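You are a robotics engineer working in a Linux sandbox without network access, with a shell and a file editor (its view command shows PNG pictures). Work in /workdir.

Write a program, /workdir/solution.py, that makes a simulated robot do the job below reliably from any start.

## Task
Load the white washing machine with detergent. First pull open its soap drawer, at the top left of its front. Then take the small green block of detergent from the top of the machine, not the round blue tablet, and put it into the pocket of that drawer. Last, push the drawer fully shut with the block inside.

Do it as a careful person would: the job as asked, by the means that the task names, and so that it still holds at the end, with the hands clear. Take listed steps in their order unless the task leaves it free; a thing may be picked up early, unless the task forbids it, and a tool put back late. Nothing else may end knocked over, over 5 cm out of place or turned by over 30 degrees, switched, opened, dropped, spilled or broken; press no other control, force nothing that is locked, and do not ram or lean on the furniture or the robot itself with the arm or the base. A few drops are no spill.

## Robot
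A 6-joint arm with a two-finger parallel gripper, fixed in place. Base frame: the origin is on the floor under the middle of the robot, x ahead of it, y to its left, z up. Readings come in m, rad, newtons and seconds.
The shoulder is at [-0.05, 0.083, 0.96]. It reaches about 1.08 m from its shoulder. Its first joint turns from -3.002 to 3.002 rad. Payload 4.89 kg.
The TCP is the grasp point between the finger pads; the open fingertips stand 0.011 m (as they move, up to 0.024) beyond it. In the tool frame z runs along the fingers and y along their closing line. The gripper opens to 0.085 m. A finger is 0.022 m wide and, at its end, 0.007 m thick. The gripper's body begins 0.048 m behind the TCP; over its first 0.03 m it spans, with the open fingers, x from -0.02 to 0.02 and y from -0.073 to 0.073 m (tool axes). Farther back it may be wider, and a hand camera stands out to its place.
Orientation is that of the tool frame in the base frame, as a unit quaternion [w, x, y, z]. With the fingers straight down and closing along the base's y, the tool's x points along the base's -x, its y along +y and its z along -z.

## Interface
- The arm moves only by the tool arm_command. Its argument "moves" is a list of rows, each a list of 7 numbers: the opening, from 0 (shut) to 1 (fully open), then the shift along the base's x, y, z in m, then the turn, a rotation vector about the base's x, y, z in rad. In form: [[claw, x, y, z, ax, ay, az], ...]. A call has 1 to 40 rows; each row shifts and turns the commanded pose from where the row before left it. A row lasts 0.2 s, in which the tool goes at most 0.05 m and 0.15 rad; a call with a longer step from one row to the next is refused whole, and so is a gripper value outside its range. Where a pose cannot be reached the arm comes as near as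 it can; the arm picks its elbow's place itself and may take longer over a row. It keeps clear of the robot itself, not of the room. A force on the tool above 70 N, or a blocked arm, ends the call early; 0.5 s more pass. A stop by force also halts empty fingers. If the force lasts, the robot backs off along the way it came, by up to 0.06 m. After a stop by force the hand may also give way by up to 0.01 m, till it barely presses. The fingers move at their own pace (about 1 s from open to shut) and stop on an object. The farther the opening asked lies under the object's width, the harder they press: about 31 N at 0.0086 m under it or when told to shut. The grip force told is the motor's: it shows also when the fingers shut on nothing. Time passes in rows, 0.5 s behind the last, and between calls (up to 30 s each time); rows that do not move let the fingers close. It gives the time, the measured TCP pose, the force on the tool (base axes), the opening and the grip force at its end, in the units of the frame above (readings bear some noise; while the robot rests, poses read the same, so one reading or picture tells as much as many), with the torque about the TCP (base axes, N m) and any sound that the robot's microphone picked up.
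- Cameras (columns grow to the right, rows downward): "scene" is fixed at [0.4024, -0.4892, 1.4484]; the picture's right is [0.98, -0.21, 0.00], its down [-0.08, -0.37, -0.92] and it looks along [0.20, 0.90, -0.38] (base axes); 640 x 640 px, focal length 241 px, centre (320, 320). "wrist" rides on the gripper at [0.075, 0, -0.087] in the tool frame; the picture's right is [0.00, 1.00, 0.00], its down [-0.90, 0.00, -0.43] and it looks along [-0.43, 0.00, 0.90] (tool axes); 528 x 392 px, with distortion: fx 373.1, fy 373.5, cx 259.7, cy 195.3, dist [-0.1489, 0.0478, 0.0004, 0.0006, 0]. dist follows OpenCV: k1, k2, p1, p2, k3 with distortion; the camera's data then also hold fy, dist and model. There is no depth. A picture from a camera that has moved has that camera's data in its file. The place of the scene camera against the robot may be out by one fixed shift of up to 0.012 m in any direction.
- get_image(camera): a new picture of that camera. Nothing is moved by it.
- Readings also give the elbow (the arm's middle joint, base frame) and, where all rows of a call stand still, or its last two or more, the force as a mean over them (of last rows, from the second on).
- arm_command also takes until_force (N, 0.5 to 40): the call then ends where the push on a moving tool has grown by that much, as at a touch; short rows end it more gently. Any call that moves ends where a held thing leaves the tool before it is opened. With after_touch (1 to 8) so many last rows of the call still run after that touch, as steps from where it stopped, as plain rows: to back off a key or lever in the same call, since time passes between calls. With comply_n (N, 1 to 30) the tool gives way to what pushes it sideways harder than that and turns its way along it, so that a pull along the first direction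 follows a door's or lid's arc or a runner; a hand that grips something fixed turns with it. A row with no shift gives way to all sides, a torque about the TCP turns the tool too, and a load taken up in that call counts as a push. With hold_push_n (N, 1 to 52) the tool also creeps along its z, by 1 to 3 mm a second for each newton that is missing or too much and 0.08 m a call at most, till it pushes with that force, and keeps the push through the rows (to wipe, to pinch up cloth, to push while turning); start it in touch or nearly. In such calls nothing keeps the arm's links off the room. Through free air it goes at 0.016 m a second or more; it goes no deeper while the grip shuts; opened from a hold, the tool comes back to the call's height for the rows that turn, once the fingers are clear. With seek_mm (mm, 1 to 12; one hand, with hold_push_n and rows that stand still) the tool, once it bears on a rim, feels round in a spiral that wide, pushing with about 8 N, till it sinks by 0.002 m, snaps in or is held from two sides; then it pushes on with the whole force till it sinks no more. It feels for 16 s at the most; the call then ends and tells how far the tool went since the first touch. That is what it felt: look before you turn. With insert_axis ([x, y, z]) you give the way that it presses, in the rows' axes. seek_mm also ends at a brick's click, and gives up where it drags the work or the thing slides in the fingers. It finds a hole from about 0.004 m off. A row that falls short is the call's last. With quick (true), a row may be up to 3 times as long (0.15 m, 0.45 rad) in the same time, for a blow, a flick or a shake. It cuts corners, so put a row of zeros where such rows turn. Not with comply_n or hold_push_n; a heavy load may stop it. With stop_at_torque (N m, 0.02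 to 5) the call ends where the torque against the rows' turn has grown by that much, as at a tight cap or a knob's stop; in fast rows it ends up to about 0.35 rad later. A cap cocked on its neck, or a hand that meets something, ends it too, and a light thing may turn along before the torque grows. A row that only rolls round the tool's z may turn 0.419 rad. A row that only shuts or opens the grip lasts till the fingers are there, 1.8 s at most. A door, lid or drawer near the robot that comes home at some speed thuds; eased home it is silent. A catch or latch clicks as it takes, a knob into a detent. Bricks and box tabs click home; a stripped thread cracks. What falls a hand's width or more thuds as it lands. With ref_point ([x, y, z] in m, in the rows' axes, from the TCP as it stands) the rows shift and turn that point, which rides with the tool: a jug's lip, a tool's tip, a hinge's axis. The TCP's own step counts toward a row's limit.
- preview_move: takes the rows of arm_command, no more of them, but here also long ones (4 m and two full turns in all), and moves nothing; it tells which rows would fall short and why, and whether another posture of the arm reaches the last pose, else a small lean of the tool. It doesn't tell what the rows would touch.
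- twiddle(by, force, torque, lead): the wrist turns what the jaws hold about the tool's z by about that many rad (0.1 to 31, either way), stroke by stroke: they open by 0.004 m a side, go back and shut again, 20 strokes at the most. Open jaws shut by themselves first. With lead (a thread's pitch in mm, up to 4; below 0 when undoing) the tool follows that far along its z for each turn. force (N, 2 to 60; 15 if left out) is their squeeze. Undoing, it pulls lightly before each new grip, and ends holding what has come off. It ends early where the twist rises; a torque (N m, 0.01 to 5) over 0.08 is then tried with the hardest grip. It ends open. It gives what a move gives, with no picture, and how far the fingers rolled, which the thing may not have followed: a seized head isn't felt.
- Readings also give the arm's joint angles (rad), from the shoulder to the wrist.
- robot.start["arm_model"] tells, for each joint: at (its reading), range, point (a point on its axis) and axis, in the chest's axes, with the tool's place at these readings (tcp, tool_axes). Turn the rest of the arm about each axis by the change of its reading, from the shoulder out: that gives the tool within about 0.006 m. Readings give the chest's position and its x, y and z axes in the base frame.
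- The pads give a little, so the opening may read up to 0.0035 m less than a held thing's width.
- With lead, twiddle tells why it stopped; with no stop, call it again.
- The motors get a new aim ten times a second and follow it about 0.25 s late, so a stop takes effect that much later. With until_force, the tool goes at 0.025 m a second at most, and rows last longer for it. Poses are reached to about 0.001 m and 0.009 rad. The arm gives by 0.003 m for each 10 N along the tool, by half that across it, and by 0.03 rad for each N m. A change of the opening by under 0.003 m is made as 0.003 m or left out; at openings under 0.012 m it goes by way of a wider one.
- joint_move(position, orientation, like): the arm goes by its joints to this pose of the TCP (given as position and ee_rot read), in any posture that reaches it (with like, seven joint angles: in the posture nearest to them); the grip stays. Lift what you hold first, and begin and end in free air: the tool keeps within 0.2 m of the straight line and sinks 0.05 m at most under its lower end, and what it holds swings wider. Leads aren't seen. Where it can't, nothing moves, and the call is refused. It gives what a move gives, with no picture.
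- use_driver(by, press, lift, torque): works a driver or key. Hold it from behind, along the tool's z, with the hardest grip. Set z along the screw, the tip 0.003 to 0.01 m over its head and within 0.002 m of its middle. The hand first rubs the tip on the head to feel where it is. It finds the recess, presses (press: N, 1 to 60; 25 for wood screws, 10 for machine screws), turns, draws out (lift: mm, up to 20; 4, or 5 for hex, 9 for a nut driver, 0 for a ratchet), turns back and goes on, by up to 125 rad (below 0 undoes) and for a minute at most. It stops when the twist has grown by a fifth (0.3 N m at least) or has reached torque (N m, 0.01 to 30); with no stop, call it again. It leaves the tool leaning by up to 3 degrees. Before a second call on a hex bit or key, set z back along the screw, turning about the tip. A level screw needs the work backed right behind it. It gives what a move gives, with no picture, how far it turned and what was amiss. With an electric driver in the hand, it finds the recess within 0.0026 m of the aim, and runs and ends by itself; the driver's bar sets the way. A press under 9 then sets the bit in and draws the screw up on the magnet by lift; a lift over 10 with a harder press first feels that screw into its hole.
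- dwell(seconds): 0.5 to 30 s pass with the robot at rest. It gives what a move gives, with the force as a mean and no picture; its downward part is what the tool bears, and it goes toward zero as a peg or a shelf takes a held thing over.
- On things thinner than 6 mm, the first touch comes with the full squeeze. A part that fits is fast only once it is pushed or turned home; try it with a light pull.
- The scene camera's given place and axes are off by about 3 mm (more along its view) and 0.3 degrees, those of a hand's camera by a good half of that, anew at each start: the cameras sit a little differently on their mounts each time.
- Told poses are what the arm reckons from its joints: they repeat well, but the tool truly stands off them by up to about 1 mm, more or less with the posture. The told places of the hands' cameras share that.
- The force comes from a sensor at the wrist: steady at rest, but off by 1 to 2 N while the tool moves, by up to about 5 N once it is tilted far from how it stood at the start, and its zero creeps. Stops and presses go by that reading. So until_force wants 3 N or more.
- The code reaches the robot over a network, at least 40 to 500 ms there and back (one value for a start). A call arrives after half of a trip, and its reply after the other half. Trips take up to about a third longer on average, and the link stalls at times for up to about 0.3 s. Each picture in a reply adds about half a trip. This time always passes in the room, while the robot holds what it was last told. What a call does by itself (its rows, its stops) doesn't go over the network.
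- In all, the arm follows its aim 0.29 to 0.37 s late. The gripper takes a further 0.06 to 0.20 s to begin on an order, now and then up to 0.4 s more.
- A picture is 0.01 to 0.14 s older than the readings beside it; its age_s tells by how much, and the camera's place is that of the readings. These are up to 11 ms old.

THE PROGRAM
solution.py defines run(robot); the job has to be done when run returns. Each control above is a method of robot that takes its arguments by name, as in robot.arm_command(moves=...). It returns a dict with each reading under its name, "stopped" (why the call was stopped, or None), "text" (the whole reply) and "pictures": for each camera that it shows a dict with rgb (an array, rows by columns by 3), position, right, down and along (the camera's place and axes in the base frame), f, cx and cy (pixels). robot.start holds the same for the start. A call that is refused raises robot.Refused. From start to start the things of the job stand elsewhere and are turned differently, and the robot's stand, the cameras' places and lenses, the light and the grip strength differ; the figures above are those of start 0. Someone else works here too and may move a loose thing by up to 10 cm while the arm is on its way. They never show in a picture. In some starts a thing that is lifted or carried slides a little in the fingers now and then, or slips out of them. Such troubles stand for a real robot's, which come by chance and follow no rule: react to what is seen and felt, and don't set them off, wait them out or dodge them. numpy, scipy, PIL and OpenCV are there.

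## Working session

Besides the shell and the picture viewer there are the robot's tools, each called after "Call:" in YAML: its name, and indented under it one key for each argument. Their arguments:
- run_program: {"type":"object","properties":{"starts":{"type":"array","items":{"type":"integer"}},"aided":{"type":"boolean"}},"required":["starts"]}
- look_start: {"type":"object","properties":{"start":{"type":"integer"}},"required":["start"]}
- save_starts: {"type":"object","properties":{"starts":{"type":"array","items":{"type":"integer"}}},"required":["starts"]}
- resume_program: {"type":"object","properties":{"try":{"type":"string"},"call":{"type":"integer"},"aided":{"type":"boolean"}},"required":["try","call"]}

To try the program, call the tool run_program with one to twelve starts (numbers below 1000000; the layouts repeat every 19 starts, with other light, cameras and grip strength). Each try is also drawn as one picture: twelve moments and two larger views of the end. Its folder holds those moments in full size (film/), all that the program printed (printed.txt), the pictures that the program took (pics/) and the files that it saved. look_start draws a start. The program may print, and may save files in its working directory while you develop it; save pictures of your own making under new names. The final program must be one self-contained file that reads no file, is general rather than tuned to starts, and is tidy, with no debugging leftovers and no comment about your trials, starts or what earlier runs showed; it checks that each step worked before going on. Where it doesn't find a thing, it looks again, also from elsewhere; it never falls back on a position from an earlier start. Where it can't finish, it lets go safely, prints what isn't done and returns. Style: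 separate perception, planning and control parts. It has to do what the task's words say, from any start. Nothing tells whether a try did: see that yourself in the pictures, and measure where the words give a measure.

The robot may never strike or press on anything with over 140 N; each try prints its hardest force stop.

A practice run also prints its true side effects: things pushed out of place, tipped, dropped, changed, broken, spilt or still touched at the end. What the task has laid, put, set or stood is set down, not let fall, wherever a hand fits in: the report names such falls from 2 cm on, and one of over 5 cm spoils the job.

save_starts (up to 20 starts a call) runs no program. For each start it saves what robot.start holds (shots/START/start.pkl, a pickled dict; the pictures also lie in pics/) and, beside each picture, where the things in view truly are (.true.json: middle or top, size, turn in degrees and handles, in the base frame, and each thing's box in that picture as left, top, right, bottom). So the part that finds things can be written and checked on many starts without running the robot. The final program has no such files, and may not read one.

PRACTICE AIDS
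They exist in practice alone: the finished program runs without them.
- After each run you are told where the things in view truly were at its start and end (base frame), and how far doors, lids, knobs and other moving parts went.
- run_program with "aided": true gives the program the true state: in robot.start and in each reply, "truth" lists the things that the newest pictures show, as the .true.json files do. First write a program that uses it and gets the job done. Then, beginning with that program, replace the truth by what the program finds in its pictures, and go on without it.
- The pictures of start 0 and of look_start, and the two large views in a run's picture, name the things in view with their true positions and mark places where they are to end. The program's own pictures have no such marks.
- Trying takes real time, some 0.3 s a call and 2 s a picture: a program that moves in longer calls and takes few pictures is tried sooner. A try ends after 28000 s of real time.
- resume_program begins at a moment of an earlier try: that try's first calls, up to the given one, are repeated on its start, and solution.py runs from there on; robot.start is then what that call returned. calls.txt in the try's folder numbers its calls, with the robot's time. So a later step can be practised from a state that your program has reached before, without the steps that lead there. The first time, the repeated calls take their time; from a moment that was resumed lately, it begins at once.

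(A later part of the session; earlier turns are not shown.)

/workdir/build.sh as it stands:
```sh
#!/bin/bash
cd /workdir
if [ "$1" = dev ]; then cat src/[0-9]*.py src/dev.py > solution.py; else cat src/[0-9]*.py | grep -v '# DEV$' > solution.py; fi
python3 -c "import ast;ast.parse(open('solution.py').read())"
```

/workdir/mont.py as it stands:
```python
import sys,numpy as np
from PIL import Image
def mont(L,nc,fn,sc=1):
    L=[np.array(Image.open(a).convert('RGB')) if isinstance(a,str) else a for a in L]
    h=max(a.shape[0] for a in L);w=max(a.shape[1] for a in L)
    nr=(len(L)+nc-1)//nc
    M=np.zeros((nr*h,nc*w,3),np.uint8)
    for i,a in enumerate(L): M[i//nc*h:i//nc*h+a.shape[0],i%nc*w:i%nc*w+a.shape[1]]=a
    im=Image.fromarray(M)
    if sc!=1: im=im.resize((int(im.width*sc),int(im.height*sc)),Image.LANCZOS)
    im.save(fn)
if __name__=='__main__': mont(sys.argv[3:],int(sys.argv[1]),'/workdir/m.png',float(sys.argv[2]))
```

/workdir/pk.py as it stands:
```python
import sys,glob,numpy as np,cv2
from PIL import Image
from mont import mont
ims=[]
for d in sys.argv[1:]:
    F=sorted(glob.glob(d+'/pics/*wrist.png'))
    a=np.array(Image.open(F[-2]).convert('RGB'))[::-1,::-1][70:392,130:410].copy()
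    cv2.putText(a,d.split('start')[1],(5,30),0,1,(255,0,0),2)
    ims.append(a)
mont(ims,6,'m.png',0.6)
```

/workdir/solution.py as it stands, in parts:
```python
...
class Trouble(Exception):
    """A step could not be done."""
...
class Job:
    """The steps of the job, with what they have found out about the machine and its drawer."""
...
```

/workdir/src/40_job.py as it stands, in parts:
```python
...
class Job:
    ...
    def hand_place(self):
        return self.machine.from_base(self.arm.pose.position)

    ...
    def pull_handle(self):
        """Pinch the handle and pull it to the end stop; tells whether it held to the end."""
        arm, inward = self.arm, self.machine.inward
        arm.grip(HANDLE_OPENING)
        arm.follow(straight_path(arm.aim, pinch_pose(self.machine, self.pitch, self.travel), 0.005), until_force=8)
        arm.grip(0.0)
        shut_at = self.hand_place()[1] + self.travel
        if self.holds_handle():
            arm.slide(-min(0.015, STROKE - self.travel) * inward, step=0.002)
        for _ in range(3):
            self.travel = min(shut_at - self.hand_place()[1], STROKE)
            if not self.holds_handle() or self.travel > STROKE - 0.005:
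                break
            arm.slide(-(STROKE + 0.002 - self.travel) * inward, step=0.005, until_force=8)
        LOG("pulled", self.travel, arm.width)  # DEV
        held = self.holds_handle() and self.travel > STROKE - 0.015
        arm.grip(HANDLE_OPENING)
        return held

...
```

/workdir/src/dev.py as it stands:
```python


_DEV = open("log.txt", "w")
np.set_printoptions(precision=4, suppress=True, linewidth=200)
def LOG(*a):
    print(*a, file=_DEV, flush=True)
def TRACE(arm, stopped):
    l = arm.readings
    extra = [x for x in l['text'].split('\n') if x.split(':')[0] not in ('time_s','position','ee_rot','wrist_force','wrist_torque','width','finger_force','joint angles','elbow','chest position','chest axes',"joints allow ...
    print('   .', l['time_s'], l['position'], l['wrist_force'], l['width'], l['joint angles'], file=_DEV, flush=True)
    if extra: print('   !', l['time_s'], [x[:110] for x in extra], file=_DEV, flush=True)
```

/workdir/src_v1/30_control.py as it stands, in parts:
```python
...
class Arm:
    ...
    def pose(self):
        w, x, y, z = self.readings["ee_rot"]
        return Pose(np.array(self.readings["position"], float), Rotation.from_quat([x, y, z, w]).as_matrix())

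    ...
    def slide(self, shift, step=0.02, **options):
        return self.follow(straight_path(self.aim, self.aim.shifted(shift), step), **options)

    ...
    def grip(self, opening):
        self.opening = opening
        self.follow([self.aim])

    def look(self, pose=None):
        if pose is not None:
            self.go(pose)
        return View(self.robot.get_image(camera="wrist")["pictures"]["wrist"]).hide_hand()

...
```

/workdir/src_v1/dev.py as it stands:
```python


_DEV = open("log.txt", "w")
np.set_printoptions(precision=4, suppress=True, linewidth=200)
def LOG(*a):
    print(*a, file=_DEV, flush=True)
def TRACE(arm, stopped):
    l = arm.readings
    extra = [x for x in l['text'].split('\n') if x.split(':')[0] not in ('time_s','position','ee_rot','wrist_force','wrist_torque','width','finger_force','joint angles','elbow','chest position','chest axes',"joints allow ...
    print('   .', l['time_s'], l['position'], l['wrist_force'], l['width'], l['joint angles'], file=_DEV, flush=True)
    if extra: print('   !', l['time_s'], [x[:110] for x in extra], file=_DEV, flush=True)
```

Call:
run_program:
  starts: [190,209,228,198,217,236,193,212,231,192,211,230]

```text
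start 190: the program ran to its end; ended at 105 s after 42 calls; force stops 0; side effects: none; picture: runs/012_start190/film.png
truly, at the start (base frame, m): washing machine soap drawer middle [0.489, 0.794, 0.77], slid to 0.0 (shut 0.0, open 0.2); laundry tablet middle [0.48, 0.793, 0.857], turned -14.0 degrees; washing machine program dial middle [0.552, 0.601, 0.776], turned to 0.0 degrees (shut 0.0, open 315.0); washing machine power button middle [0.667, 0.498, 0.76], slid to -0.0 (shut 0.0, open 0.002); washing machine start button middle [0.742, 0.423, 0.76], slid to -0.0 (shut 0.0, open 0.002); used blue cloth middle [0.784, 0.543, 0.865], its own corners [[0.816, 0.648, 0.851], [0.845, 0.577, 0.851], [0.822, 0.44, 0.851], [0.784, 0.585, 0.852]], 33% lying open
truly, at the end (base frame, m): washing machine soap drawer middle [0.489, 0.794, 0.77], slid to 0.0 (shut 0.0, open 0.2); washing machine program dial middle [0.552, 0.601, 0.776], turned to 0.0 degrees (shut 0.0, open 315.0)
truly, parts that move: washing machine soap drawer slides from 0 (shut) to 200 (open) mm: 0 at the start, 0 to 198.6 on the way, 0 at the end; washing machine program dial turns from 0 (shut) to 315 (open) degrees: 0 at the start, 0 to 0 on the way, 0 at the end; washing machine power button slides from 0 (shut) to 2 (open) mm: -0 at the start, -0 to -0 on the way, -0 at the end; washing machine start button slides from 0 (shut) to 2 (open) mm: -0 at the start, -0 to -0 on the way, -0 at the end; water softener regen button slides from 0 (shut) to 4 (open) mm: -0 at the start, -0 to -0 on the way, -0 at the end; washing machine door turns from 0 (shut) to 92 (open) degrees: 0 at the start, 0 to 0 on the way, 0 at the end; salt lid turns from 0 (shut) to 85 (open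) degrees: -0 at the start, -0 to -0 on the way, -0 at the end
Done: the block is in the pocket and the drawer is shut.

start 209: the program ran to its end; ended at 105 s after 42 calls; force stops 0; side effects: none; picture: runs/012_start209/film.png
truly, at the start (base frame, m): washing machine soap drawer middle [0.489, 0.794, 0.77], slid to 0.0 (shut 0.0, open 0.2); laundry tablet middle [0.48, 0.793, 0.857], turned -14.0 degrees
truly, at the end (base frame, m): washing machine soap drawer middle [0.489, 0.794, 0.77], slid to 0.0 (shut 0.0, open 0.2); washing machine program dial middle [0.552, 0.602, 0.776], turned to 0.0 degrees (shut 0.0, open 315.0)
truly, parts that move: washing machine soap drawer slides from 0 (shut) to 200 (open) mm: 0 at the start, 0 to 199 on the way, 0 at the end; washing machine program dial turns from 0 (shut) to 315 (open) degrees: 0 at the start, 0 to 0 on the way, 0 at the end; washing machine power button slides from 0 (shut) to 2 (open) mm: -0 at the start, -0 to -0 on the way, -0 at the end; washing machine door turns from 0 (shut) to 92 (open) degrees: 0 at the start, 0 to 0 on the way, 0 at the end; salt lid turns from 0 (shut) to 85 (open) degrees: -0 at the start, -0 to -0 on the way, -0 at the end
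Done: the block is in the pocket and the drawer is shut.

start 228: the program ran to its end; ended at 121 s after 50 calls; force stops 0; side effects: none; picture: runs/012_start228/film.png
truly, at the start (base frame, m): washing machine soap drawer middle [0.489, 0.794, 0.77], slid to 0.0 (shut 0.0, open 0.2); laundry tablet middle [0.48, 0.793, 0.857], turned -14.0 degrees; salt lid middle [-0.051, 0.673, 0.668], turned to -0.0 degrees (shut 0.0, open 85.0)
truly, at the end (base frame, m): washing machine soap drawer middle [0.489, 0.794, 0.77], slid to 0.0 (shut 0.0, open 0.2); washing machine program dial middle [0.552, 0.601, 0.776], turned to 0.0 degrees (shut 0.0, open 315.0)
truly, parts that move: washing machine soap drawer slides from 0 (shut) to 200 (open) mm: 0 at the start, 0 to 200 on the way, 0 at the end; salt lid turns from 0 (shut) to 85 (open) degrees: -0 at the start, -0 to -0 on the way, -0 at the end; washing machine program dial turns from 0 (shut) to 315 (open) degrees: 0 at the start, 0 to 0 on the way, 0 at the end; washing machine power button slides from 0 (shut) to 2 (open) mm: -0 at the start, -0 to -0 on the way, -0 at the end; washing machine door turns from 0 (shut) to 92 (open) degrees: 0 at the start, 0 to 0 on the way, 0 at the end
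The block could not be gripped where it was seen; looking again.
Done: the block is in the pocket and the drawer is shut.

start 198: the program ran to its end; ended at 108 s after 42 calls; force stops 0; side effects: none; picture: runs/012_start198/film.png
truly, at the start (base frame, m): washing machine soap drawer middle [0.383, 0.829, 0.77], slid to 0.0 (shut 0.0, open 0.2); laundry tablet middle [0.357, 0.8, 0.857], turned -71.0 degrees; washing machine start button middle [0.635, 0.459, 0.76], slid to -0.0 (shut 0.0, open 0.002); washing machine power button middle [0.561, 0.533, 0.76], slid to -0.0 (shut 0.0, open 0.002); used blue cloth middle [0.678, 0.578, 0.865], its own corners [[0.71, 0.683, 0.851], [0.739, 0.612, 0.851], [0.716, 0.476, 0.851], [0.678, 0.621, 0.852]], 33% lying open
truly, at the end (base frame, m): washing machine soap drawer middle [0.383, 0.829, 0.77], slid to 0.0 (shut 0.0, open 0.2); washing machine program dial middle [0.446, 0.637, 0.776], turned to 0.0 degrees (shut 0.0, open 315.0)
truly, parts that move: washing machine soap drawer slides from 0 (shut) to 200 (open) mm: 0 at the start, 0 to 200 on the way, 0 at the end; washing machine start button slides from 0 (shut) to 2 (open) mm: -0 at the start, -0 to -0 on the way, -0 at the end; washing machine power button slides from 0 (shut) to 2 (open) mm: -0 at the start, -0 to -0 on the way, -0 at the end; washing machine program dial turns from 0 (shut) to 315 (open) degrees: 0 at the start, 0 to 0 on the way, 0 at the end; water softener regen button slides from 0 (shut) to 4 (open) mm: -0 at the start, -0 to -0 on the way, -0 at the end; washing machine door turns from 0 (shut) to 92 (open) degrees: 0 at the start, 0 to 0 on the way, 0 at the end; salt lid turns from 0 (shut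) to 85 (open) degrees: -0 at the start, -0 to -0 on the way, -0 at the end
Done: the block is in the pocket and the drawer is shut.

start 217: the program ran to its end; ended at 106 s after 42 calls; force stops 0; side effects: none; picture: runs/012_start217/film.png
truly, at the start (base frame, m): washing machine soap drawer middle [0.383, 0.829, 0.77], slid to 0.0 (shut 0.0, open 0.2); laundry tablet middle [0.357, 0.8, 0.857], turned -71.0 degrees; washing machine program dial middle [0.446, 0.637, 0.776], turned to 0.0 degrees (shut 0.0, open 315.0); washing machine power button middle [0.561, 0.533, 0.76], slid to -0.0 (shut 0.0, open 0.002)
truly, at the end (base frame, m): washing machine soap drawer middle [0.383, 0.829, 0.77], slid to 0.0 (shut 0.0, open 0.2); washing machine program dial middle [0.446, 0.637, 0.776], turned to 0.0 degrees (shut 0.0, open 315.0)
truly, parts that move: washing machine soap drawer slides from 0 (shut) to 200 (open) mm: 0 at the start, 0 to 200 on the way, 0 at the end; washing machine program dial turns from 0 (shut) to 315 (open) degrees: 0 at the start, 0 to 0 on the way, 0 at the end; washing machine power button slides from 0 (shut) to 2 (open) mm: -0 at the start, -0 to -0 on the way, -0 at the end; washing machine door turns from 0 (shut) to 92 (open) degrees: 0 at the start, 0 to 0 on the way, 0 at the end; salt lid turns from 0 (shut) to 85 (open) degrees: -0 at the start, -0 to -0 on the way, -0 at the end
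Done: the block is in the pocket and the drawer is shut.

start 236: the program ran to its end; ended at 102 s after 42 calls; force stops 0; side effects: none; picture: runs/012_start236/film.png
truly, at the start (base frame, m): washing machine soap drawer middle [0.383, 0.829, 0.77], slid to 0.0 (shut 0.0, open 0.2); laundry tablet middle [0.357, 0.8, 0.857], turned -71.0 degrees
truly, at the end (base frame, m): washing machine soap drawer middle [0.383, 0.829, 0.77], slid to 0.0 (shut 0.0, open 0.2); washing machine program dial middle [0.446, 0.637, 0.776], turned to 0.0 degrees (shut 0.0, open 315.0)
truly, parts that move: washing machine soap drawer slides from 0 (shut) to 200 (open) mm: 0 at the start, 0 to 200 on the way, 0 at the end; washing machine program dial turns from 0 (shut) to 315 (open) degrees: 0 at the start, 0 to 0 on the way, 0 at the end; washing machine power button slides from 0 (shut) to 2 (open) mm: -0 at the start, -0 to -0 on the way, -0 at the end; washing machine door turns from 0 (shut) to 92 (open) degrees: 0 at the start, 0 to 0 on the way, 0 at the end; salt lid turns from 0 (shut) to 85 (open) degrees: -0 at the start, -0 to -0 on the way, -0 at the end
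Done: the block is in the pocket and the drawer is shut.

start 193: the program ran to its end; ended at 112 s after 42 calls; force stops 0; side effects: none; picture: runs/012_start193/film.png
truly, at the start (base frame, m): washing machine soap drawer middle [0.418, 0.794, 0.77], slid to 0.0 (shut 0.0, open 0.2); laundry tablet middle [0.349, 0.856, 0.857], turned 127.0 degrees; washing machine program dial middle [0.481, 0.601, 0.776], turned to 0.0 degrees (shut 0.0, open 315.0); washing machine power button middle [0.597, 0.498, 0.76], slid to -0.0 (shut 0.0, open 0.002); used blue cloth middle [0.713, 0.543, 0.865], its own corners [[0.745, 0.648, 0.851], [0.774, 0.577, 0.851], [0.751, 0.44, 0.851], [0.714, 0.585, 0.852]], 33% lying open; used red cloth middle [0.497, 0.887, 0.862], its own corners [[0.458, 0.823, 0.851], [0.52, 0.804, 0.856], [0.576, 0.844, 0.851], [0.423, 0.862, 0.851]], 38% lying open
truly, at the end (base frame, m): washing machine soap drawer middle [0.418, 0.794, 0.77], slid to -0.0 (shut 0.0, open 0.2); washing machine program dial middle [0.481, 0.601, 0.776], turned to 0.0 degrees (shut 0.0, open 315.0)
truly, parts that move: washing machine soap drawer slides from 0 (shut) to 200 (open) mm: 0 at the start, 0 to 200 on the way, -0 at the end; washing machine program dial turns from 0 (shut) to 315 (open) degrees: 0 at the start, 0 to 0 on the way, 0 at the end; washing machine power button slides from 0 (shut) to 2 (open) mm: -0 at the start, -0 to -0 on the way, -0 at the end; water softener regen button slides from 0 (shut) to 4 (open) mm: -0 at the start, -0 to -0 on the way, -0 at the end; washing machine door turns from 0 (shut) to 92 (open) degrees: 0 at the start, 0 to 0 on the way, 0 at the end; salt lid turns from 0 (shut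) to 85 (open) degrees: -0 at the start, -0 to -0 on the way, -0 at the end
Done: the block is in the pocket and the drawer is shut.

start 212: the program ran to its end; ended at 115 s after 42 calls; force stops 0; side effects: none; picture: runs/012_start212/film.png
truly, at the start (base frame, m): washing machine soap drawer middle [0.418, 0.794, 0.77], slid to 0.0 (shut 0.0, open 0.2); laundry tablet middle [0.349, 0.856, 0.857], turned 127.0 degrees; washing machine program dial middle [0.481, 0.601, 0.776], turned to 0.0 degrees (shut 0.0, open 315.0)
truly, at the end (base frame, m): washing machine soap drawer middle [0.418, 0.794, 0.77], slid to 0.0 (shut 0.0, open 0.2); washing machine program dial middle [0.481, 0.601, 0.776], turned to 0.0 degrees (shut 0.0, open 315.0)
truly, parts that move: washing machine soap drawer slides from 0 (shut) to 200 (open) mm: 0 at the start, 0 to 200 on the way, 0 at the end; washing machine program dial turns from 0 (shut) to 315 (open) degrees: 0 at the start, 0 to 0 on the way, 0 at the end; washing machine power button slides from 0 (shut) to 2 (open) mm: -0 at the start, -0 to -0 on the way, -0 at the end; washing machine door turns from 0 (shut) to 92 (open) degrees: 0 at the start, 0 to 0 on the way, 0 at the end; salt lid turns from 0 (shut) to 85 (open) degrees: -0 at the start, -0 to -0 on the way, -0 at the end
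Done: the block is in the pocket and the drawer is shut.

start 231: the program ran to its end; ended at 108 s after 42 calls; force stops 0; side effects: none; picture: runs/012_start231/film.png
truly, at the start (base frame, m): washing machine soap drawer middle [0.418, 0.794, 0.77], slid to 0.0 (shut 0.0, open 0.2); used blue cloth middle [0.713, 0.543, 0.865], its own corners [[0.745, 0.648, 0.851], [0.774, 0.577, 0.851], [0.751, 0.44, 0.851], [0.714, 0.585, 0.852]], 33% lying open; washing machine power button middle [0.597, 0.498, 0.76], slid to -0.0 (shut 0.0, open 0.002); washing machine start button middle [0.671, 0.423, 0.76], slid to -0.0 (shut 0.0, open 0.002); washing machine program dial middle [0.481, 0.601, 0.776], turned to 0.0 degrees (shut 0.0, open 315.0)
truly, at the end (base frame, m): washing machine soap drawer middle [0.418, 0.794, 0.77], slid to 0.0 (shut 0.0, open 0.2); washing machine program dial middle [0.481, 0.601, 0.776], turned to 0.0 degrees (shut 0.0, open 315.0)
truly, parts that move: washing machine soap drawer slides from 0 (shut) to 200 (open) mm: 0 at the start, 0 to 200 on the way, 0 at the end; washing machine power button slides from 0 (shut) to 2 (open) mm: -0 at the start, -0 to -0 on the way, -0 at the end; washing machine start button slides from 0 (shut) to 2 (open) mm: -0 at the start, -0 to -0 on the way, -0 at the end; washing machine program dial turns from 0 (shut) to 315 (open) degrees: 0 at the start, 0 to 0 on the way, 0 at the end; washing machine door turns from 0 (shut) to 92 (open) degrees: 0 at the start, 0 to 0 on the way, 0 at the end; salt lid turns from 0 (shut) to 85 (open) degrees: -0 at the start, -0 to -0 on the way, -0 at the end
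Done: the block is in the pocket and the drawer is shut.

start 192: the program ran to its end; ended at 140 s after 57 calls; force stops 0; side effects: none; picture: runs/012_start192/film.png
truly, at the start (base frame, m): washing machine soap drawer middle [0.489, 0.794, 0.77], slid to 0.0 (shut 0.0, open 0.2); washing machine program dial middle [0.552, 0.601, 0.776], turned to 0.0 degrees (shut 0.0, open 315.0)
truly, at the end (base frame, m): washing machine soap drawer middle [0.489, 0.794, 0.77], slid to 0.0 (shut 0.0, open 0.2); washing machine program dial middle [0.552, 0.601, 0.776], turned to 0.0 degrees (shut 0.0, open 315.0)
truly, parts that move: washing machine soap drawer slides from 0 (shut) to 200 (open) mm: 0 at the start, 0 to 199.9 on the way, 0 at the end; washing machine program dial turns from 0 (shut) to 315 (open) degrees: 0 at the start, 0 to 0 on the way, 0 at the end; washing machine power button slides from 0 (shut) to 2 (open) mm: -0 at the start, -0 to -0 on the way, -0 at the end; washing machine door turns from 0 (shut) to 92 (open) degrees: 0 at the start, 0 to 0 on the way, 0 at the end; salt lid turns from 0 (shut) to 85 (open) degrees: -0 at the start, -0 to -0 on the way, -0 at the end; washing machine start button slides from 0 (shut) to 2 (open) mm: -0 at the start, -0 to -0 on the way, -0 at the end
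Done: the block is in the pocket and the drawer is shut.

start 211: the program ran to its end; ended at 112 s after 42 calls; force stops 0; side effects: none; picture: runs/012_start211/film.png
truly, at the start (base frame, m): washing machine soap drawer middle [0.489, 0.794, 0.77], slid to 0.0 (shut 0.0, open 0.2); laundry tablet middle [0.517, 0.728, 0.857], turned -89.0 degrees
truly, at the end (base frame, m): washing machine soap drawer middle [0.489, 0.794, 0.77], slid to -0.0 (shut 0.0, open 0.2); washing machine program dial middle [0.552, 0.601, 0.776], turned to 0.0 degrees (shut 0.0, open 315.0)
truly, parts that move: washing machine soap drawer slides from 0 (shut) to 200 (open) mm: 0 at the start, 0 to 200 on the way, -0 at the end; washing machine program dial turns from 0 (shut) to 315 (open) degrees: 0 at the start, 0 to 0 on the way, 0 at the end; washing machine power button slides from 0 (shut) to 2 (open) mm: -0 at the start, -0 to -0 on the way, -0 at the end; washing machine door turns from 0 (shut) to 92 (open) degrees: 0 at the start, 0 to 0 on the way, 0 at the end; salt lid turns from 0 (shut) to 85 (open) degrees: -0 at the start, -0 to -0 on the way, -0 at the end; washing machine start button slides from 0 (shut) to 2 (open) mm: -0 at the start, -0 to -0 on the way, -0 at the end
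Done: the block is in the pocket and the drawer is shut.

start 230: the program ran to its end; ended at 109 s after 42 calls; force stops 0; side effects: none; picture: runs/012_start230/film.png
truly, at the start (base frame, m): washing machine soap drawer middle [0.489, 0.794, 0.77], slid to 0.0 (shut 0.0, open 0.2); laundry tablet middle [0.517, 0.728, 0.857], turned -89.0 degrees
truly, at the end (base frame, m): washing machine soap drawer middle [0.489, 0.794, 0.77], slid to -0.0 (shut 0.0, open 0.2); washing machine program dial middle [0.552, 0.601, 0.776], turned to 0.0 degrees (shut 0.0, open 315.0)
truly, parts that move: washing machine soap drawer slides from 0 (shut) to 200 (open) mm: 0 at the start, 0 to 200 on the way, -0 at the end; washing machine program dial turns from 0 (shut) to 315 (open) degrees: 0 at the start, 0 to 0 on the way, 0 at the end; washing machine power button slides from 0 (shut) to 2 (open) mm: -0 at the start, -0 to -0 on the way, -0 at the end; washing machine door turns from 0 (shut) to 92 (open) degrees: 0 at the start, 0 to 0 on the way, 0 at the end; salt lid turns from 0 (shut) to 85 (open) degrees: -0 at the start, -0 to -0 on the way, -0 at the end; washing machine start button slides from 0 (shut) to 2 (open) mm: -0 at the start, -0 to -0 on the way, -0 at the end
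Done: the block is in the pocket and the drawer is shut.
```

```bash
cd /workdir; md5sum solution.py; awk '{printf "%s:%s%s ", $1,$2,($4=="get_image"?"I":"")}' runs/012_start192/calls.txt; echo; python3 pk.py runs/012_*; cp m.png m_pocket.png; python3 mont.py 5 0.42 $(ls runs/012_start192/pics/*wrist.png | tail -n +2); ls runs/012_start192/pics/*wrist.png | xargs -n1 basename | tr '\n' ' '
```

```text
58745934d0841610d03795cb842d16f8  solution.py
1:4.5 2:4.6I 3:7.0 4:7.1I 5:13.6 6:15.1 7:17.8 8:18.7 9:20.4 10:22.3 11:24.4 12:27.6 13:32.1 14:33.5 15:35.0 16:37.1 17:38.2 18:39.8 19:46.3 20:47.2 21:47.3I 22:54.0 23:55.5 24:57.3 25:60.0 26:62.4 27:64.7 28:69.1 29:71.3 30:72.6 31:74.2 32:80.5 33:80.6I 34:83.6 35:83.7I 36:86.7 37:86.8I 38:88.6 39:91.9 40:92.1I 41:94.4 42:99.3 43:102.8 44:103.7 45:105.0 46:107.6 47:113.5 48:113.7I 49:118.0 50:119.5 51:128.3 52:129.4 53:133.5 54:134.6 55:136.1 56:139.9 57:140.0I 
000_wrist.png 002_wrist.png 005_wrist.png 028_wrist.png 045_wrist.png 047_wrist.png 050_wrist.png 054_wrist.png 065_wrist.png 077_wrist.png 
```

View /workdir/m.png

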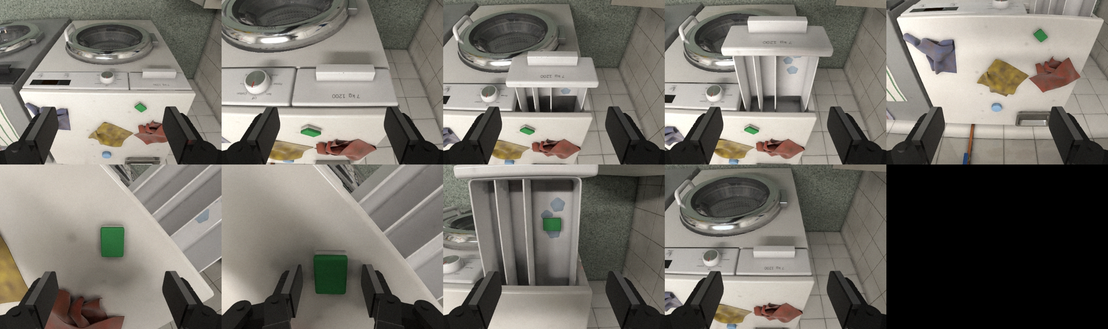

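View /workdir/m_pocket.png

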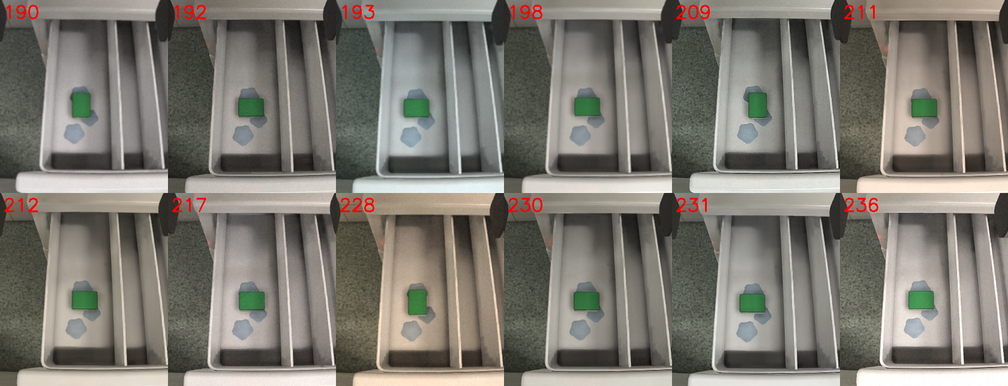

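```bash
cd /workdir && cp solution.py clean_v2.py && cat > inject.py <<'E'

def _stop(self):
    raise Trouble("injected stop after opening")
Job.load_block = _stop
E
./build.sh dev; cat inject.py >> solution.py
```

```text
(no output)
```

Call:
run_program:
  starts: [192]

```text
start 192: the program ran to its end; ended at 51 s after 21 calls; force stops 0; side effects: none; picture: runs/013_start192/film.png
truly, at the start (base frame, m): washing machine soap drawer middle [0.489, 0.794, 0.77], slid to 0.0 (shut 0.0, open 0.2); washing machine program dial middle [0.552, 0.601, 0.776], turned to 0.0 degrees (shut 0.0, open 315.0)
truly, at the end (base frame, m): washing machine soap drawer middle [0.348, 0.652, 0.77], slid to 0.2 (shut 0.0, open 0.2); laundry tablet middle [0.517, 0.728, 0.857], turned -89.0 degrees; washing machine soap drawer inside top [0.333, 0.7, 0.741], turned -45.0 degrees; washing machine program dial middle [0.552, 0.601, 0.776], turned to 0.0 degrees (shut 0.0, open 315.0)
truly, parts that move: washing machine soap drawer slides from 0 (shut) to 200 (open) mm: 0 at the start, 0 to 200 on the way, 200 at the end; washing machine program dial turns from 0 (shut) to 315 (open) degrees: 0 at the start, 0 to 0 on the way, 0 at the end; washing machine power button slides from 0 (shut) to 2 (open) mm: -0 at the start, -0 to -0 on the way, -0 at the end; washing machine door turns from 0 (shut) to 92 (open) degrees: 0 at the start, 0 to 0 on the way, 0 at the end; salt lid turns from 0 (shut) to 85 (open) degrees: -0 at the start, -0 to -0 on the way, -0 at the end
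Stopped: injected stop after opening. Not done: put the block in the pocket, shut the drawer.
```

```bash
cd /workdir && cp clean_v2.py solution.py; sed -n '/^near/,$p' runs/013_start192/log.txt | sed -E 's/ \[[0-9., -]+\]$//' | cut -c1-130 | head -45
```

```text
near [0.4295 0.7426 0.     5.5006] 0.96
   . 13.5 [0.3751, 0.69, 0.8904] [-1.5, -2.7, -0.9] 0.0
   . 15.1 [0.3755, 0.6903, 0.7601] [-1.0, -1.9, 0.1] 0.0
   . 17.7 [0.3922, 0.7053, 0.7612] [-1.5, -3.1, -0.3] 0.0
   ! 17.7 ['stopped in row 10: the force on the tool changed by as much as was asked; the commanded pose now lies on the r']
touch 0.002568341400417602
   . 18.6 [0.3861, 0.6999, 0.7609] [-0.8, -1.6, 0.3] 0.0
   . 20.4 [0.3862, 0.6999, 0.7611] [-1.1, -1.6, -0.1] 0.0512
   . 22.3 [0.4056, 0.72, 0.7599] [-1.5, -1.9, 0.0] 0.0512
   . 24.4 [0.405, 0.7197, 0.7588] [-3.0, -4.1, 0.2] 0.0282
   . 26.7 [0.3956, 0.7102, 0.7586] [-1.4, -0.4, -1.5] 0.0275
   . 35.1 [0.2632, 0.5778, 0.759] [-0.5, -0.1, -1.3] 0.0275
pulled 0.2 0.0275
   . 36.4 [0.2627, 0.5766, 0.7604] [-0.6, -2.1, -0.3] 0.0512
   . 37.7 [0.2327, 0.5467, 0.7619] [-0.4, -1.5, 0.4] 0.0512
   . 39.3 [0.2326, 0.5464, 0.9129] [-1.2, -1.6, 0.2] 0.0512
   . 45.6 [0.2437, 0.5576, 1.0075] [-0.2, -0.5, -0.9] 0.0851
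seen travel 0.19750000000000018
   . 46.9 [0.2438, 0.5577, 1.0077] [0.1, -0.5, -1.1] 0.0851
   . 50.1 [0.2283, 0.5426, 1.0636] [-0.5, -1.0, -1.0] 0.0851
   . 51.0 [0.2283, 0.5427, 1.0635] [0.2, -1.2, -0.8] 0.0851
```

```bash
cd /workdir && ls runs/012_start192; cat > solution.py <<'E'
def run(robot):
    print(robot.start["text"][:900])
    print(robot.dwell(seconds=0.5)["text"][:330])
E
```

```text
calls.txt
film
film.png
pics
printed.txt
solution.py
```

Call:
resume_program:
  try: "runs/012_start192"
  call: 13

```text
start 192: the program ran to its end; ended at 33 s after 1 calls; force stops 0; side effects: washer drawer is still touched; washer drawer does not stay where it was left; picture: runs/014_start192/film.png
truly, at the start (base frame, m): washing machine soap drawer middle [0.489, 0.794, 0.77], slid to 0.0 (shut 0.0, open 0.2); washing machine program dial middle [0.552, 0.601, 0.776], turned to 0.0 degrees (shut 0.0, open 315.0)
truly, at the end (base frame, m): washing machine soap drawer middle [0.421, 0.726, 0.77], slid to 0.0963 (shut 0.0, open 0.2); washing machine program dial middle [0.552, 0.601, 0.776], turned to 0.0 degrees (shut 0.0, open 315.0); used red cloth middle [0.568, 0.887, 0.862], its own corners [[0.529, 0.823, 0.851], [0.59, 0.804, 0.856], [0.646, 0.844, 0.851], [0.494, 0.862, 0.851]], 38% lying open; washing machine door middle [0.563, 0.602, 0.442], turned to 0.0 degrees (shut 0.0, open 92.0); salt lid middle [-0.051, 0.673, 0.668], turned to -0.0 degrees (shut 0.0, open 85.0); used yellow cloth middle [0.725, 0.774, 0.859], its own corners [[0.703, 0.826, 0.851], [0.745, 0.826, 0.857], [0.772, 0.863, 0.852], [0.638, 0.835, 0.853]], 43% lying open
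truly, parts that move: washing machine soap drawer slides from 0 (shut) to 200 (open) mm: 0 at the start, 0 to 96.3 on the way, 96.3 at the end; washing machine program dial turns from 0 (shut) to 315 (open) degrees: 0 at the start, 0 to 0 on the way, 0 at the end; washing machine power button slides from 0 (shut) to 2 (open) mm: -0 at the start, -0 to -0 on the way, -0 at the end; washing machine door turns from 0 (shut) to 92 (open) degrees: 0 at the start, 0 to 0 on the way, 0 at the end; salt lid turns from 0 (shut) to 85 (open) degrees: -0 at the start, -0 to -0 on the way, -0 at the end; washing machine start button slides from 0 (shut) to 2 (open) mm: -0 at the start, -0 to -0 on the way, -0 at the end
time_s: 32.1
position: [0.3375, 0.6501, 0.7587]
ee_rot: [0.236, 0.301, 0.727, 0.57]
wrist_force: [1.7, -2.9, -3.9]
wrist_torque: [0.21, -0.17, 0.0]
width: 0.0275
finger_force: 39.9
joint angles: [1.072, 1.215, 0.0, 1.785, 4.323, 1.847, 1.641]
elbow: [0.245, 0.3531, 1.1079]
joints allow a turn about the tool's z of: [1.396, -4.712]
chest position: [0.0001, 0.0004, 0.96]
chest axes: [[1.0, 0.0, -0.0002], [0.0, 1.0, -0.0002], [0.0002, 0.0002, 1.0]]
stopped in row 19: the force on the tool changed by as much as was asked; the commanded pose now lies on the row's line, as far along as the tool got
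time_s: 33.2
position: [0.3372, 0.6498, 0.7587]
ee_rot: [0.236, 0.3, 0.727, 0.571]
wrist_force: [-1.9, -1.4, -7.2]
mean force: [-0.53, -1.72, -5.62]
wrist_torque: [0.7, -0.83, 0.09]
width: 0.0275
finger_force: 40.0
joint angles: [1.072, 1.216, 0.0, 1.787, 4.325, 1.847, 1.641]
elbow: [0.2453, 0.353, 1.1071]
chest position: [0.000
```

```bash
cd /workdir && cp clean_v2.py solution.py; md5sum solution.py
```

```text
58745934d0841610d03795cb842d16f8  solution.py
```

```bash
cd /workdir && python3 - <<'E'
import glob,re,numpy as np
np.set_printoptions(precision=1,suppress=True)
for d in sorted(glob.glob('runs/0[01][07890]_*')):
    try: L=open(d+'/log.txt').read().split('\n')
    except: continue
    k=[i for i,l in enumerate(L) if l.startswith('touch')]
    p=[i for i,l in enumerate(L) if l.startswith('pulled')]
    if not k or not p: continue
    rows=[l for l in L[k[0]:p[0]] if l.startswith('   .')]
    V=[[np.array(eval(x)) for x in re.findall(r'\[.*?\]',l)[:2]] for l in rows]
    print(d[5:].replace('_start',':'),len(rows),'dFz',np.array([v[1][2]-V[2][1][2] for v in V[3:]]),'dz',np.array([1000*(v[0][2]-V[2][0][2]) for v in V[3:]]),end=' | ')
E
```

```text
007:21 6 dFz [ 0.  -5.8 -6.8] dz [-1.4 -1.6 -1.6] | 007:24 6 dFz [ 0.   0.1 -0.5] dz [-1.1 -1.1 -1.4] | 007:26 6 dFz [ 0.2 -3.4 -5. ] dz [-2.4 -2.5 -2.5] | 007:31 6 dFz [-0.8 -4.6 -5.2] dz [-1.7 -1.8 -1.7] | 008:22 7 dFz [-0.5 -7.7 -5.1 -9.4] dz [-2.5 -2.5 -2.5 -2.5] | 008:25 6 dFz [ 1.3  0.3 -0.6] dz [-1.3 -1.5 -1.4] | 008:28 6 dFz [ 0.3 -4.  -2.4] dz [-1.6 -1.6 -1.7] | 008:29 6 dFz [ 0.5  0.3 -1. ] dz [-1.8 -1.8 -1.9] | 008:30 6 dFz [-0.1 -3.4 -5.8] dz [-1.2 -1.  -1.1] | 008:32 6 dFz [-1.7 -6.3 -4.8] dz [-1.1 -1.1 -1. ] | 008:34 6 dFz [-0.2 -5.7 -5.3] dz [-2.  -2.2 -2.1] | 008:36 6 dFz [ 0.2 -0.8 -0.8] dz [-1.1 -1.1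 -1.2] | 009:23 6 dFz [ 0.1  0.  -0.1] dz [-0.7 -0.6 -0.8] | 009:37 6 dFz [-1.5 -5.1 -8.3] dz [-0.8 -0.9 -0.9] | 010:42 6 dFz [ 0.2 -3.7 -7.1] dz [-1.5 -1.8 -1.8] | 010:46 7 dFz [-0.5 -8.3 -7.3 -8.2] dz [-3.4 -3.5 -3.3 -3.6] | 010:52 6 dFz [-0.4 -2.5 -5.9] dz [-1.1 -1.2 -1.2] | 010:54 6 dFz [ 0.1 -3.3 -5.6] dz [-1.7 -1.9 -1.8] | 010:56 6 dFz [ 0.4 -7.4 -4.2] dz [-1.4 -1.8 -1.3] | 010:58 6 dFz [0.3 0.  0.4] dz [-1.  -1.4 -1.3] | 010:60 6 dFz [ 0.7 -0.5  0. ] dz [-1.9 -2.2 -1.9] | 010:63 6 dFz [-0.1 -3.9 -6.4] dz [-1.  -1.  -0.8] | 010:69 6 dFz [-0.9 -3.4 -5.8] dz [-1.8 -1.8 -1.9] | 010:75 7 dFz [ 0.3 -4.7 -2.5 -1.6] dz [-2.6 -2.9 -2.7 -2.8] | 
```

```bash
cd /workdir && python3 - <<'E'
def sub(path, old, new):
    s=open(path).read()
    assert s.count(old)==1, (path, old, s.count(old))
    open(path,'w').write(s.replace(old,new))
J='src/40_job.py'
sub(J,'''        arm.grip(0.0)
        shut_at = self.hand_place()[1] + self.travel
''','''        arm.grip_and_yield()
        shut_at = self.hand_place()[1] + self.travel
''')
sub(J,"* inward, step=0.005, until_force=8)\n        LOG(\"pulled\"","* inward, step=0.005, until_force=14)\n        LOG(\"pulled\"")
sub('src/30_control.py','''    def look(self, pose=None):''','''    def grip_and_yield(self):
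        """Shut on something that is guided, and follow to where it draws the hand, so that neither is strained."""
        before = self.pose.position
        self.grip(0.0)
        self.slide(self.pose.position - before)

    def look(self, pose=None):''')
E
./build.sh dev; cat inject.py >> solution.py
```

```text
(no output)
```

Call:
run_program:
  starts: [22,46,192,42]

```text
start 22: the program ran to its end; ended at 54 s after 22 calls; force stops 0; side effects: none; picture: runs/015_start22/film.png
truly, at the start (base frame, m): washing machine soap drawer middle [0.418, 0.794, 0.77], slid to 0.0 (shut 0.0, open 0.2); laundry tablet middle [0.349, 0.856, 0.857], turned 127.0 degrees; washing machine power button middle [0.597, 0.498, 0.76], slid to -0.0 (shut 0.0, open 0.002)
truly, at the end (base frame, m): washing machine soap drawer middle [0.277, 0.652, 0.77], slid to 0.2 (shut 0.0, open 0.2); laundry tablet middle [0.349, 0.856, 0.857], turned 127.0 degrees; washing machine soap drawer inside top [0.262, 0.7, 0.741], turned -45.0 degrees; washing machine program dial middle [0.481, 0.601, 0.776], turned to 0.0 degrees (shut 0.0, open 315.0)
truly, parts that move: washing machine soap drawer slides from 0 (shut) to 200 (open) mm: 0 at the start, 0 to 200 on the way, 200 at the end; washing machine power button slides from 0 (shut) to 2 (open) mm: -0 at the start, -0 to -0 on the way, -0 at the end; washing machine program dial turns from 0 (shut) to 315 (open) degrees: 0 at the start, 0 to 0 on the way, 0 at the end; water softener regen button slides from 0 (shut) to 4 (open) mm: -0 at the start, -0 to -0 on the way, -0 at the end; washing machine door turns from 0 (shut) to 92 (open) degrees: 0 at the start, 0 to 0 on the way, 0 at the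 end; salt lid turns from 0 (shut) to 85 (open) degrees: -0 at the start, -0 to -0 on the way, -0 at the end
Stopped: injected stop after opening. Not done: put the block in the pocket, shut the drawer.

start 46: the program ran to its end; ended at 56 s after 22 calls; force stops 0; side effects: none; picture: runs/015_start46/film.png
truly, at the start (base frame, m): washing machine soap drawer middle [0.383, 0.829, 0.77], slid to 0.0 (shut 0.0, open 0.2)
truly, at the end (base frame, m): washing machine soap drawer middle [0.242, 0.688, 0.77], slid to 0.2 (shut 0.0, open 0.2); laundry tablet middle [0.357, 0.8, 0.857], turned -71.0 degrees; washing machine soap drawer inside top [0.227, 0.735, 0.741], turned -45.0 degrees; washing machine program dial middle [0.446, 0.637, 0.776], turned to 0.0 degrees (shut 0.0, open 315.0)
truly, parts that move: washing machine soap drawer slides from 0 (shut) to 200 (open) mm: 0 at the start, 0 to 200 on the way, 200 at the end; washing machine program dial turns from 0 (shut) to 315 (open) degrees: 0 at the start, 0 to 0 on the way, 0 at the end; washing machine power button slides from 0 (shut) to 2 (open) mm: -0 at the start, -0 to -0 on the way, -0 at the end; washing machine door turns from 0 (shut) to 92 (open) degrees: 0 at the start, 0 to 0 on the way, 0 at the end; salt lid turns from 0 (shut) to 85 (open) degrees: -0 at the start, -0 to -0 on the way, -0 at the end
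Stopped: injected stop after opening. Not done: put the block in the pocket, shut the drawer.

start 192: the program ran to its end; ended at 52 s after 22 calls; force stops 0; side effects: none; picture: runs/015_start192/film.png
truly, at the start (base frame, m): washing machine soap drawer middle [0.489, 0.794, 0.77], slid to 0.0 (shut 0.0, open 0.2); washing machine program dial middle [0.552, 0.601, 0.776], turned to 0.0 degrees (shut 0.0, open 315.0)
truly, at the end (base frame, m): washing machine soap drawer middle [0.348, 0.652, 0.77], slid to 0.2 (shut 0.0, open 0.2); laundry tablet middle [0.517, 0.728, 0.857], turned -89.0 degrees; washing machine soap drawer inside top [0.333, 0.7, 0.741], turned -45.0 degrees; washing machine program dial middle [0.552, 0.601, 0.776], turned to 0.0 degrees (shut 0.0, open 315.0)
truly, parts that move: washing machine soap drawer slides from 0 (shut) to 200 (open) mm: 0 at the start, 0 to 200 on the way, 200 at the end; washing machine program dial turns from 0 (shut) to 315 (open) degrees: 0 at the start, 0 to 0 on the way, 0 at the end; washing machine power button slides from 0 (shut) to 2 (open) mm: -0 at the start, -0 to -0 on the way, -0 at the end; washing machine door turns from 0 (shut) to 92 (open) degrees: 0 at the start, 0 to 0 on the way, 0 at the end; salt lid turns from 0 (shut) to 85 (open) degrees: -0 at the start, -0 to -0 on the way, -0 at the end
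Stopped: injected stop after opening. Not done: put the block in the pocket, shut the drawer.

start 42: the program ran to its end; ended at 53 s after 22 calls; force stops 0; side effects: none; picture: runs/015_start42/film.png
truly, at the start (base frame, m): washing machine soap drawer middle [0.489, 0.794, 0.77], slid to 0.0 (shut 0.0, open 0.2); laundry tablet middle [0.652, 0.639, 0.857], turned 14.0 degrees
truly, at the end (base frame, m): washing machine soap drawer middle [0.348, 0.652, 0.77], slid to 0.2 (shut 0.0, open 0.2); laundry tablet middle [0.652, 0.639, 0.857], turned 14.0 degrees; washing machine soap drawer inside top [0.333, 0.7, 0.741], turned -45.0 degrees; washing machine program dial middle [0.552, 0.601, 0.776], turned to 0.0 degrees (shut 0.0, open 315.0)
truly, parts that move: washing machine soap drawer slides from 0 (shut) to 200 (open) mm: 0 at the start, 0 to 200 on the way, 200 at the end; washing machine program dial turns from 0 (shut) to 315 (open) degrees: 0 at the start, 0 to 0 on the way, 0 at the end; washing machine power button slides from 0 (shut) to 2 (open) mm: -0 at the start, -0 to -0 on the way, -0 at the end; washing machine door turns from 0 (shut) to 92 (open) degrees: 0 at the start, 0 to 0 on the way, 0 at the end; salt lid turns from 0 (shut) to 85 (open) degrees: -0 at the start, -0 to -0 on the way, -0 at the end
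Stopped: injected stop after opening. Not done: put the block in the pocket, shut the drawer.
```

```bash
cd /workdir && ./build.sh && python3 - <<'E'
import glob,re,numpy as np
np.set_printoptions(precision=1,suppress=True)
for d in sorted(glob.glob('runs/015_*')):
    L=open(d+'/log.txt').read().split('\n')
    k=[i for i,l in enumerate(L) if l.startswith('touch')]
    p=[i for i,l in enumerate(L) if l.startswith('pulled')]
    rows=[l for l in L[k[0]:p[0]] if l.startswith('   .')]
    V=[[np.array(eval(x)) for x in re.findall(r'\[.*?\]',l)[:2]] for l in rows]
    print(d[5:].replace('_start',':'),len(rows),'dFz',np.array([v[1][2]-V[2][1][2] for v in V[3:]]),'dz',np.array([1000*(v[0][2]-V[2][0][2]) for v in V[3:]]),L[p[0]])
E
```

```text
015:192 7 dFz [ 0.3  0.2 -0.1 -0.1] dz [-0.8 -0.8 -0.9 -0.7] pulled 0.2 0.0275
015:22 7 dFz [-0.1  0.  -0.1 -0.1] dz [-2.4 -2.5 -2.6 -2.6] pulled 0.2 0.0276
015:42 7 dFz [0.3 0.  0.  0.1] dz [-1.6 -1.7 -1.6 -1.8] pulled 0.2 0.0281
015:46 7 dFz [ 0.1 -0.1 -0.1  3.4] dz [-2.8 -2.9 -3.  -2.7] pulled 0.2 0.0276
```

```bash
cd /workdir && ./build.sh && cp solution.py clean_v3.py && md5sum solution.py && grep -c -E 'LOG\(|TRACE\(|DEV|injected' solution.py; awk 'length>120' solution.py
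```

```text
6c134dcb6867946b4195d56ab6b96772  solution.py
0
```

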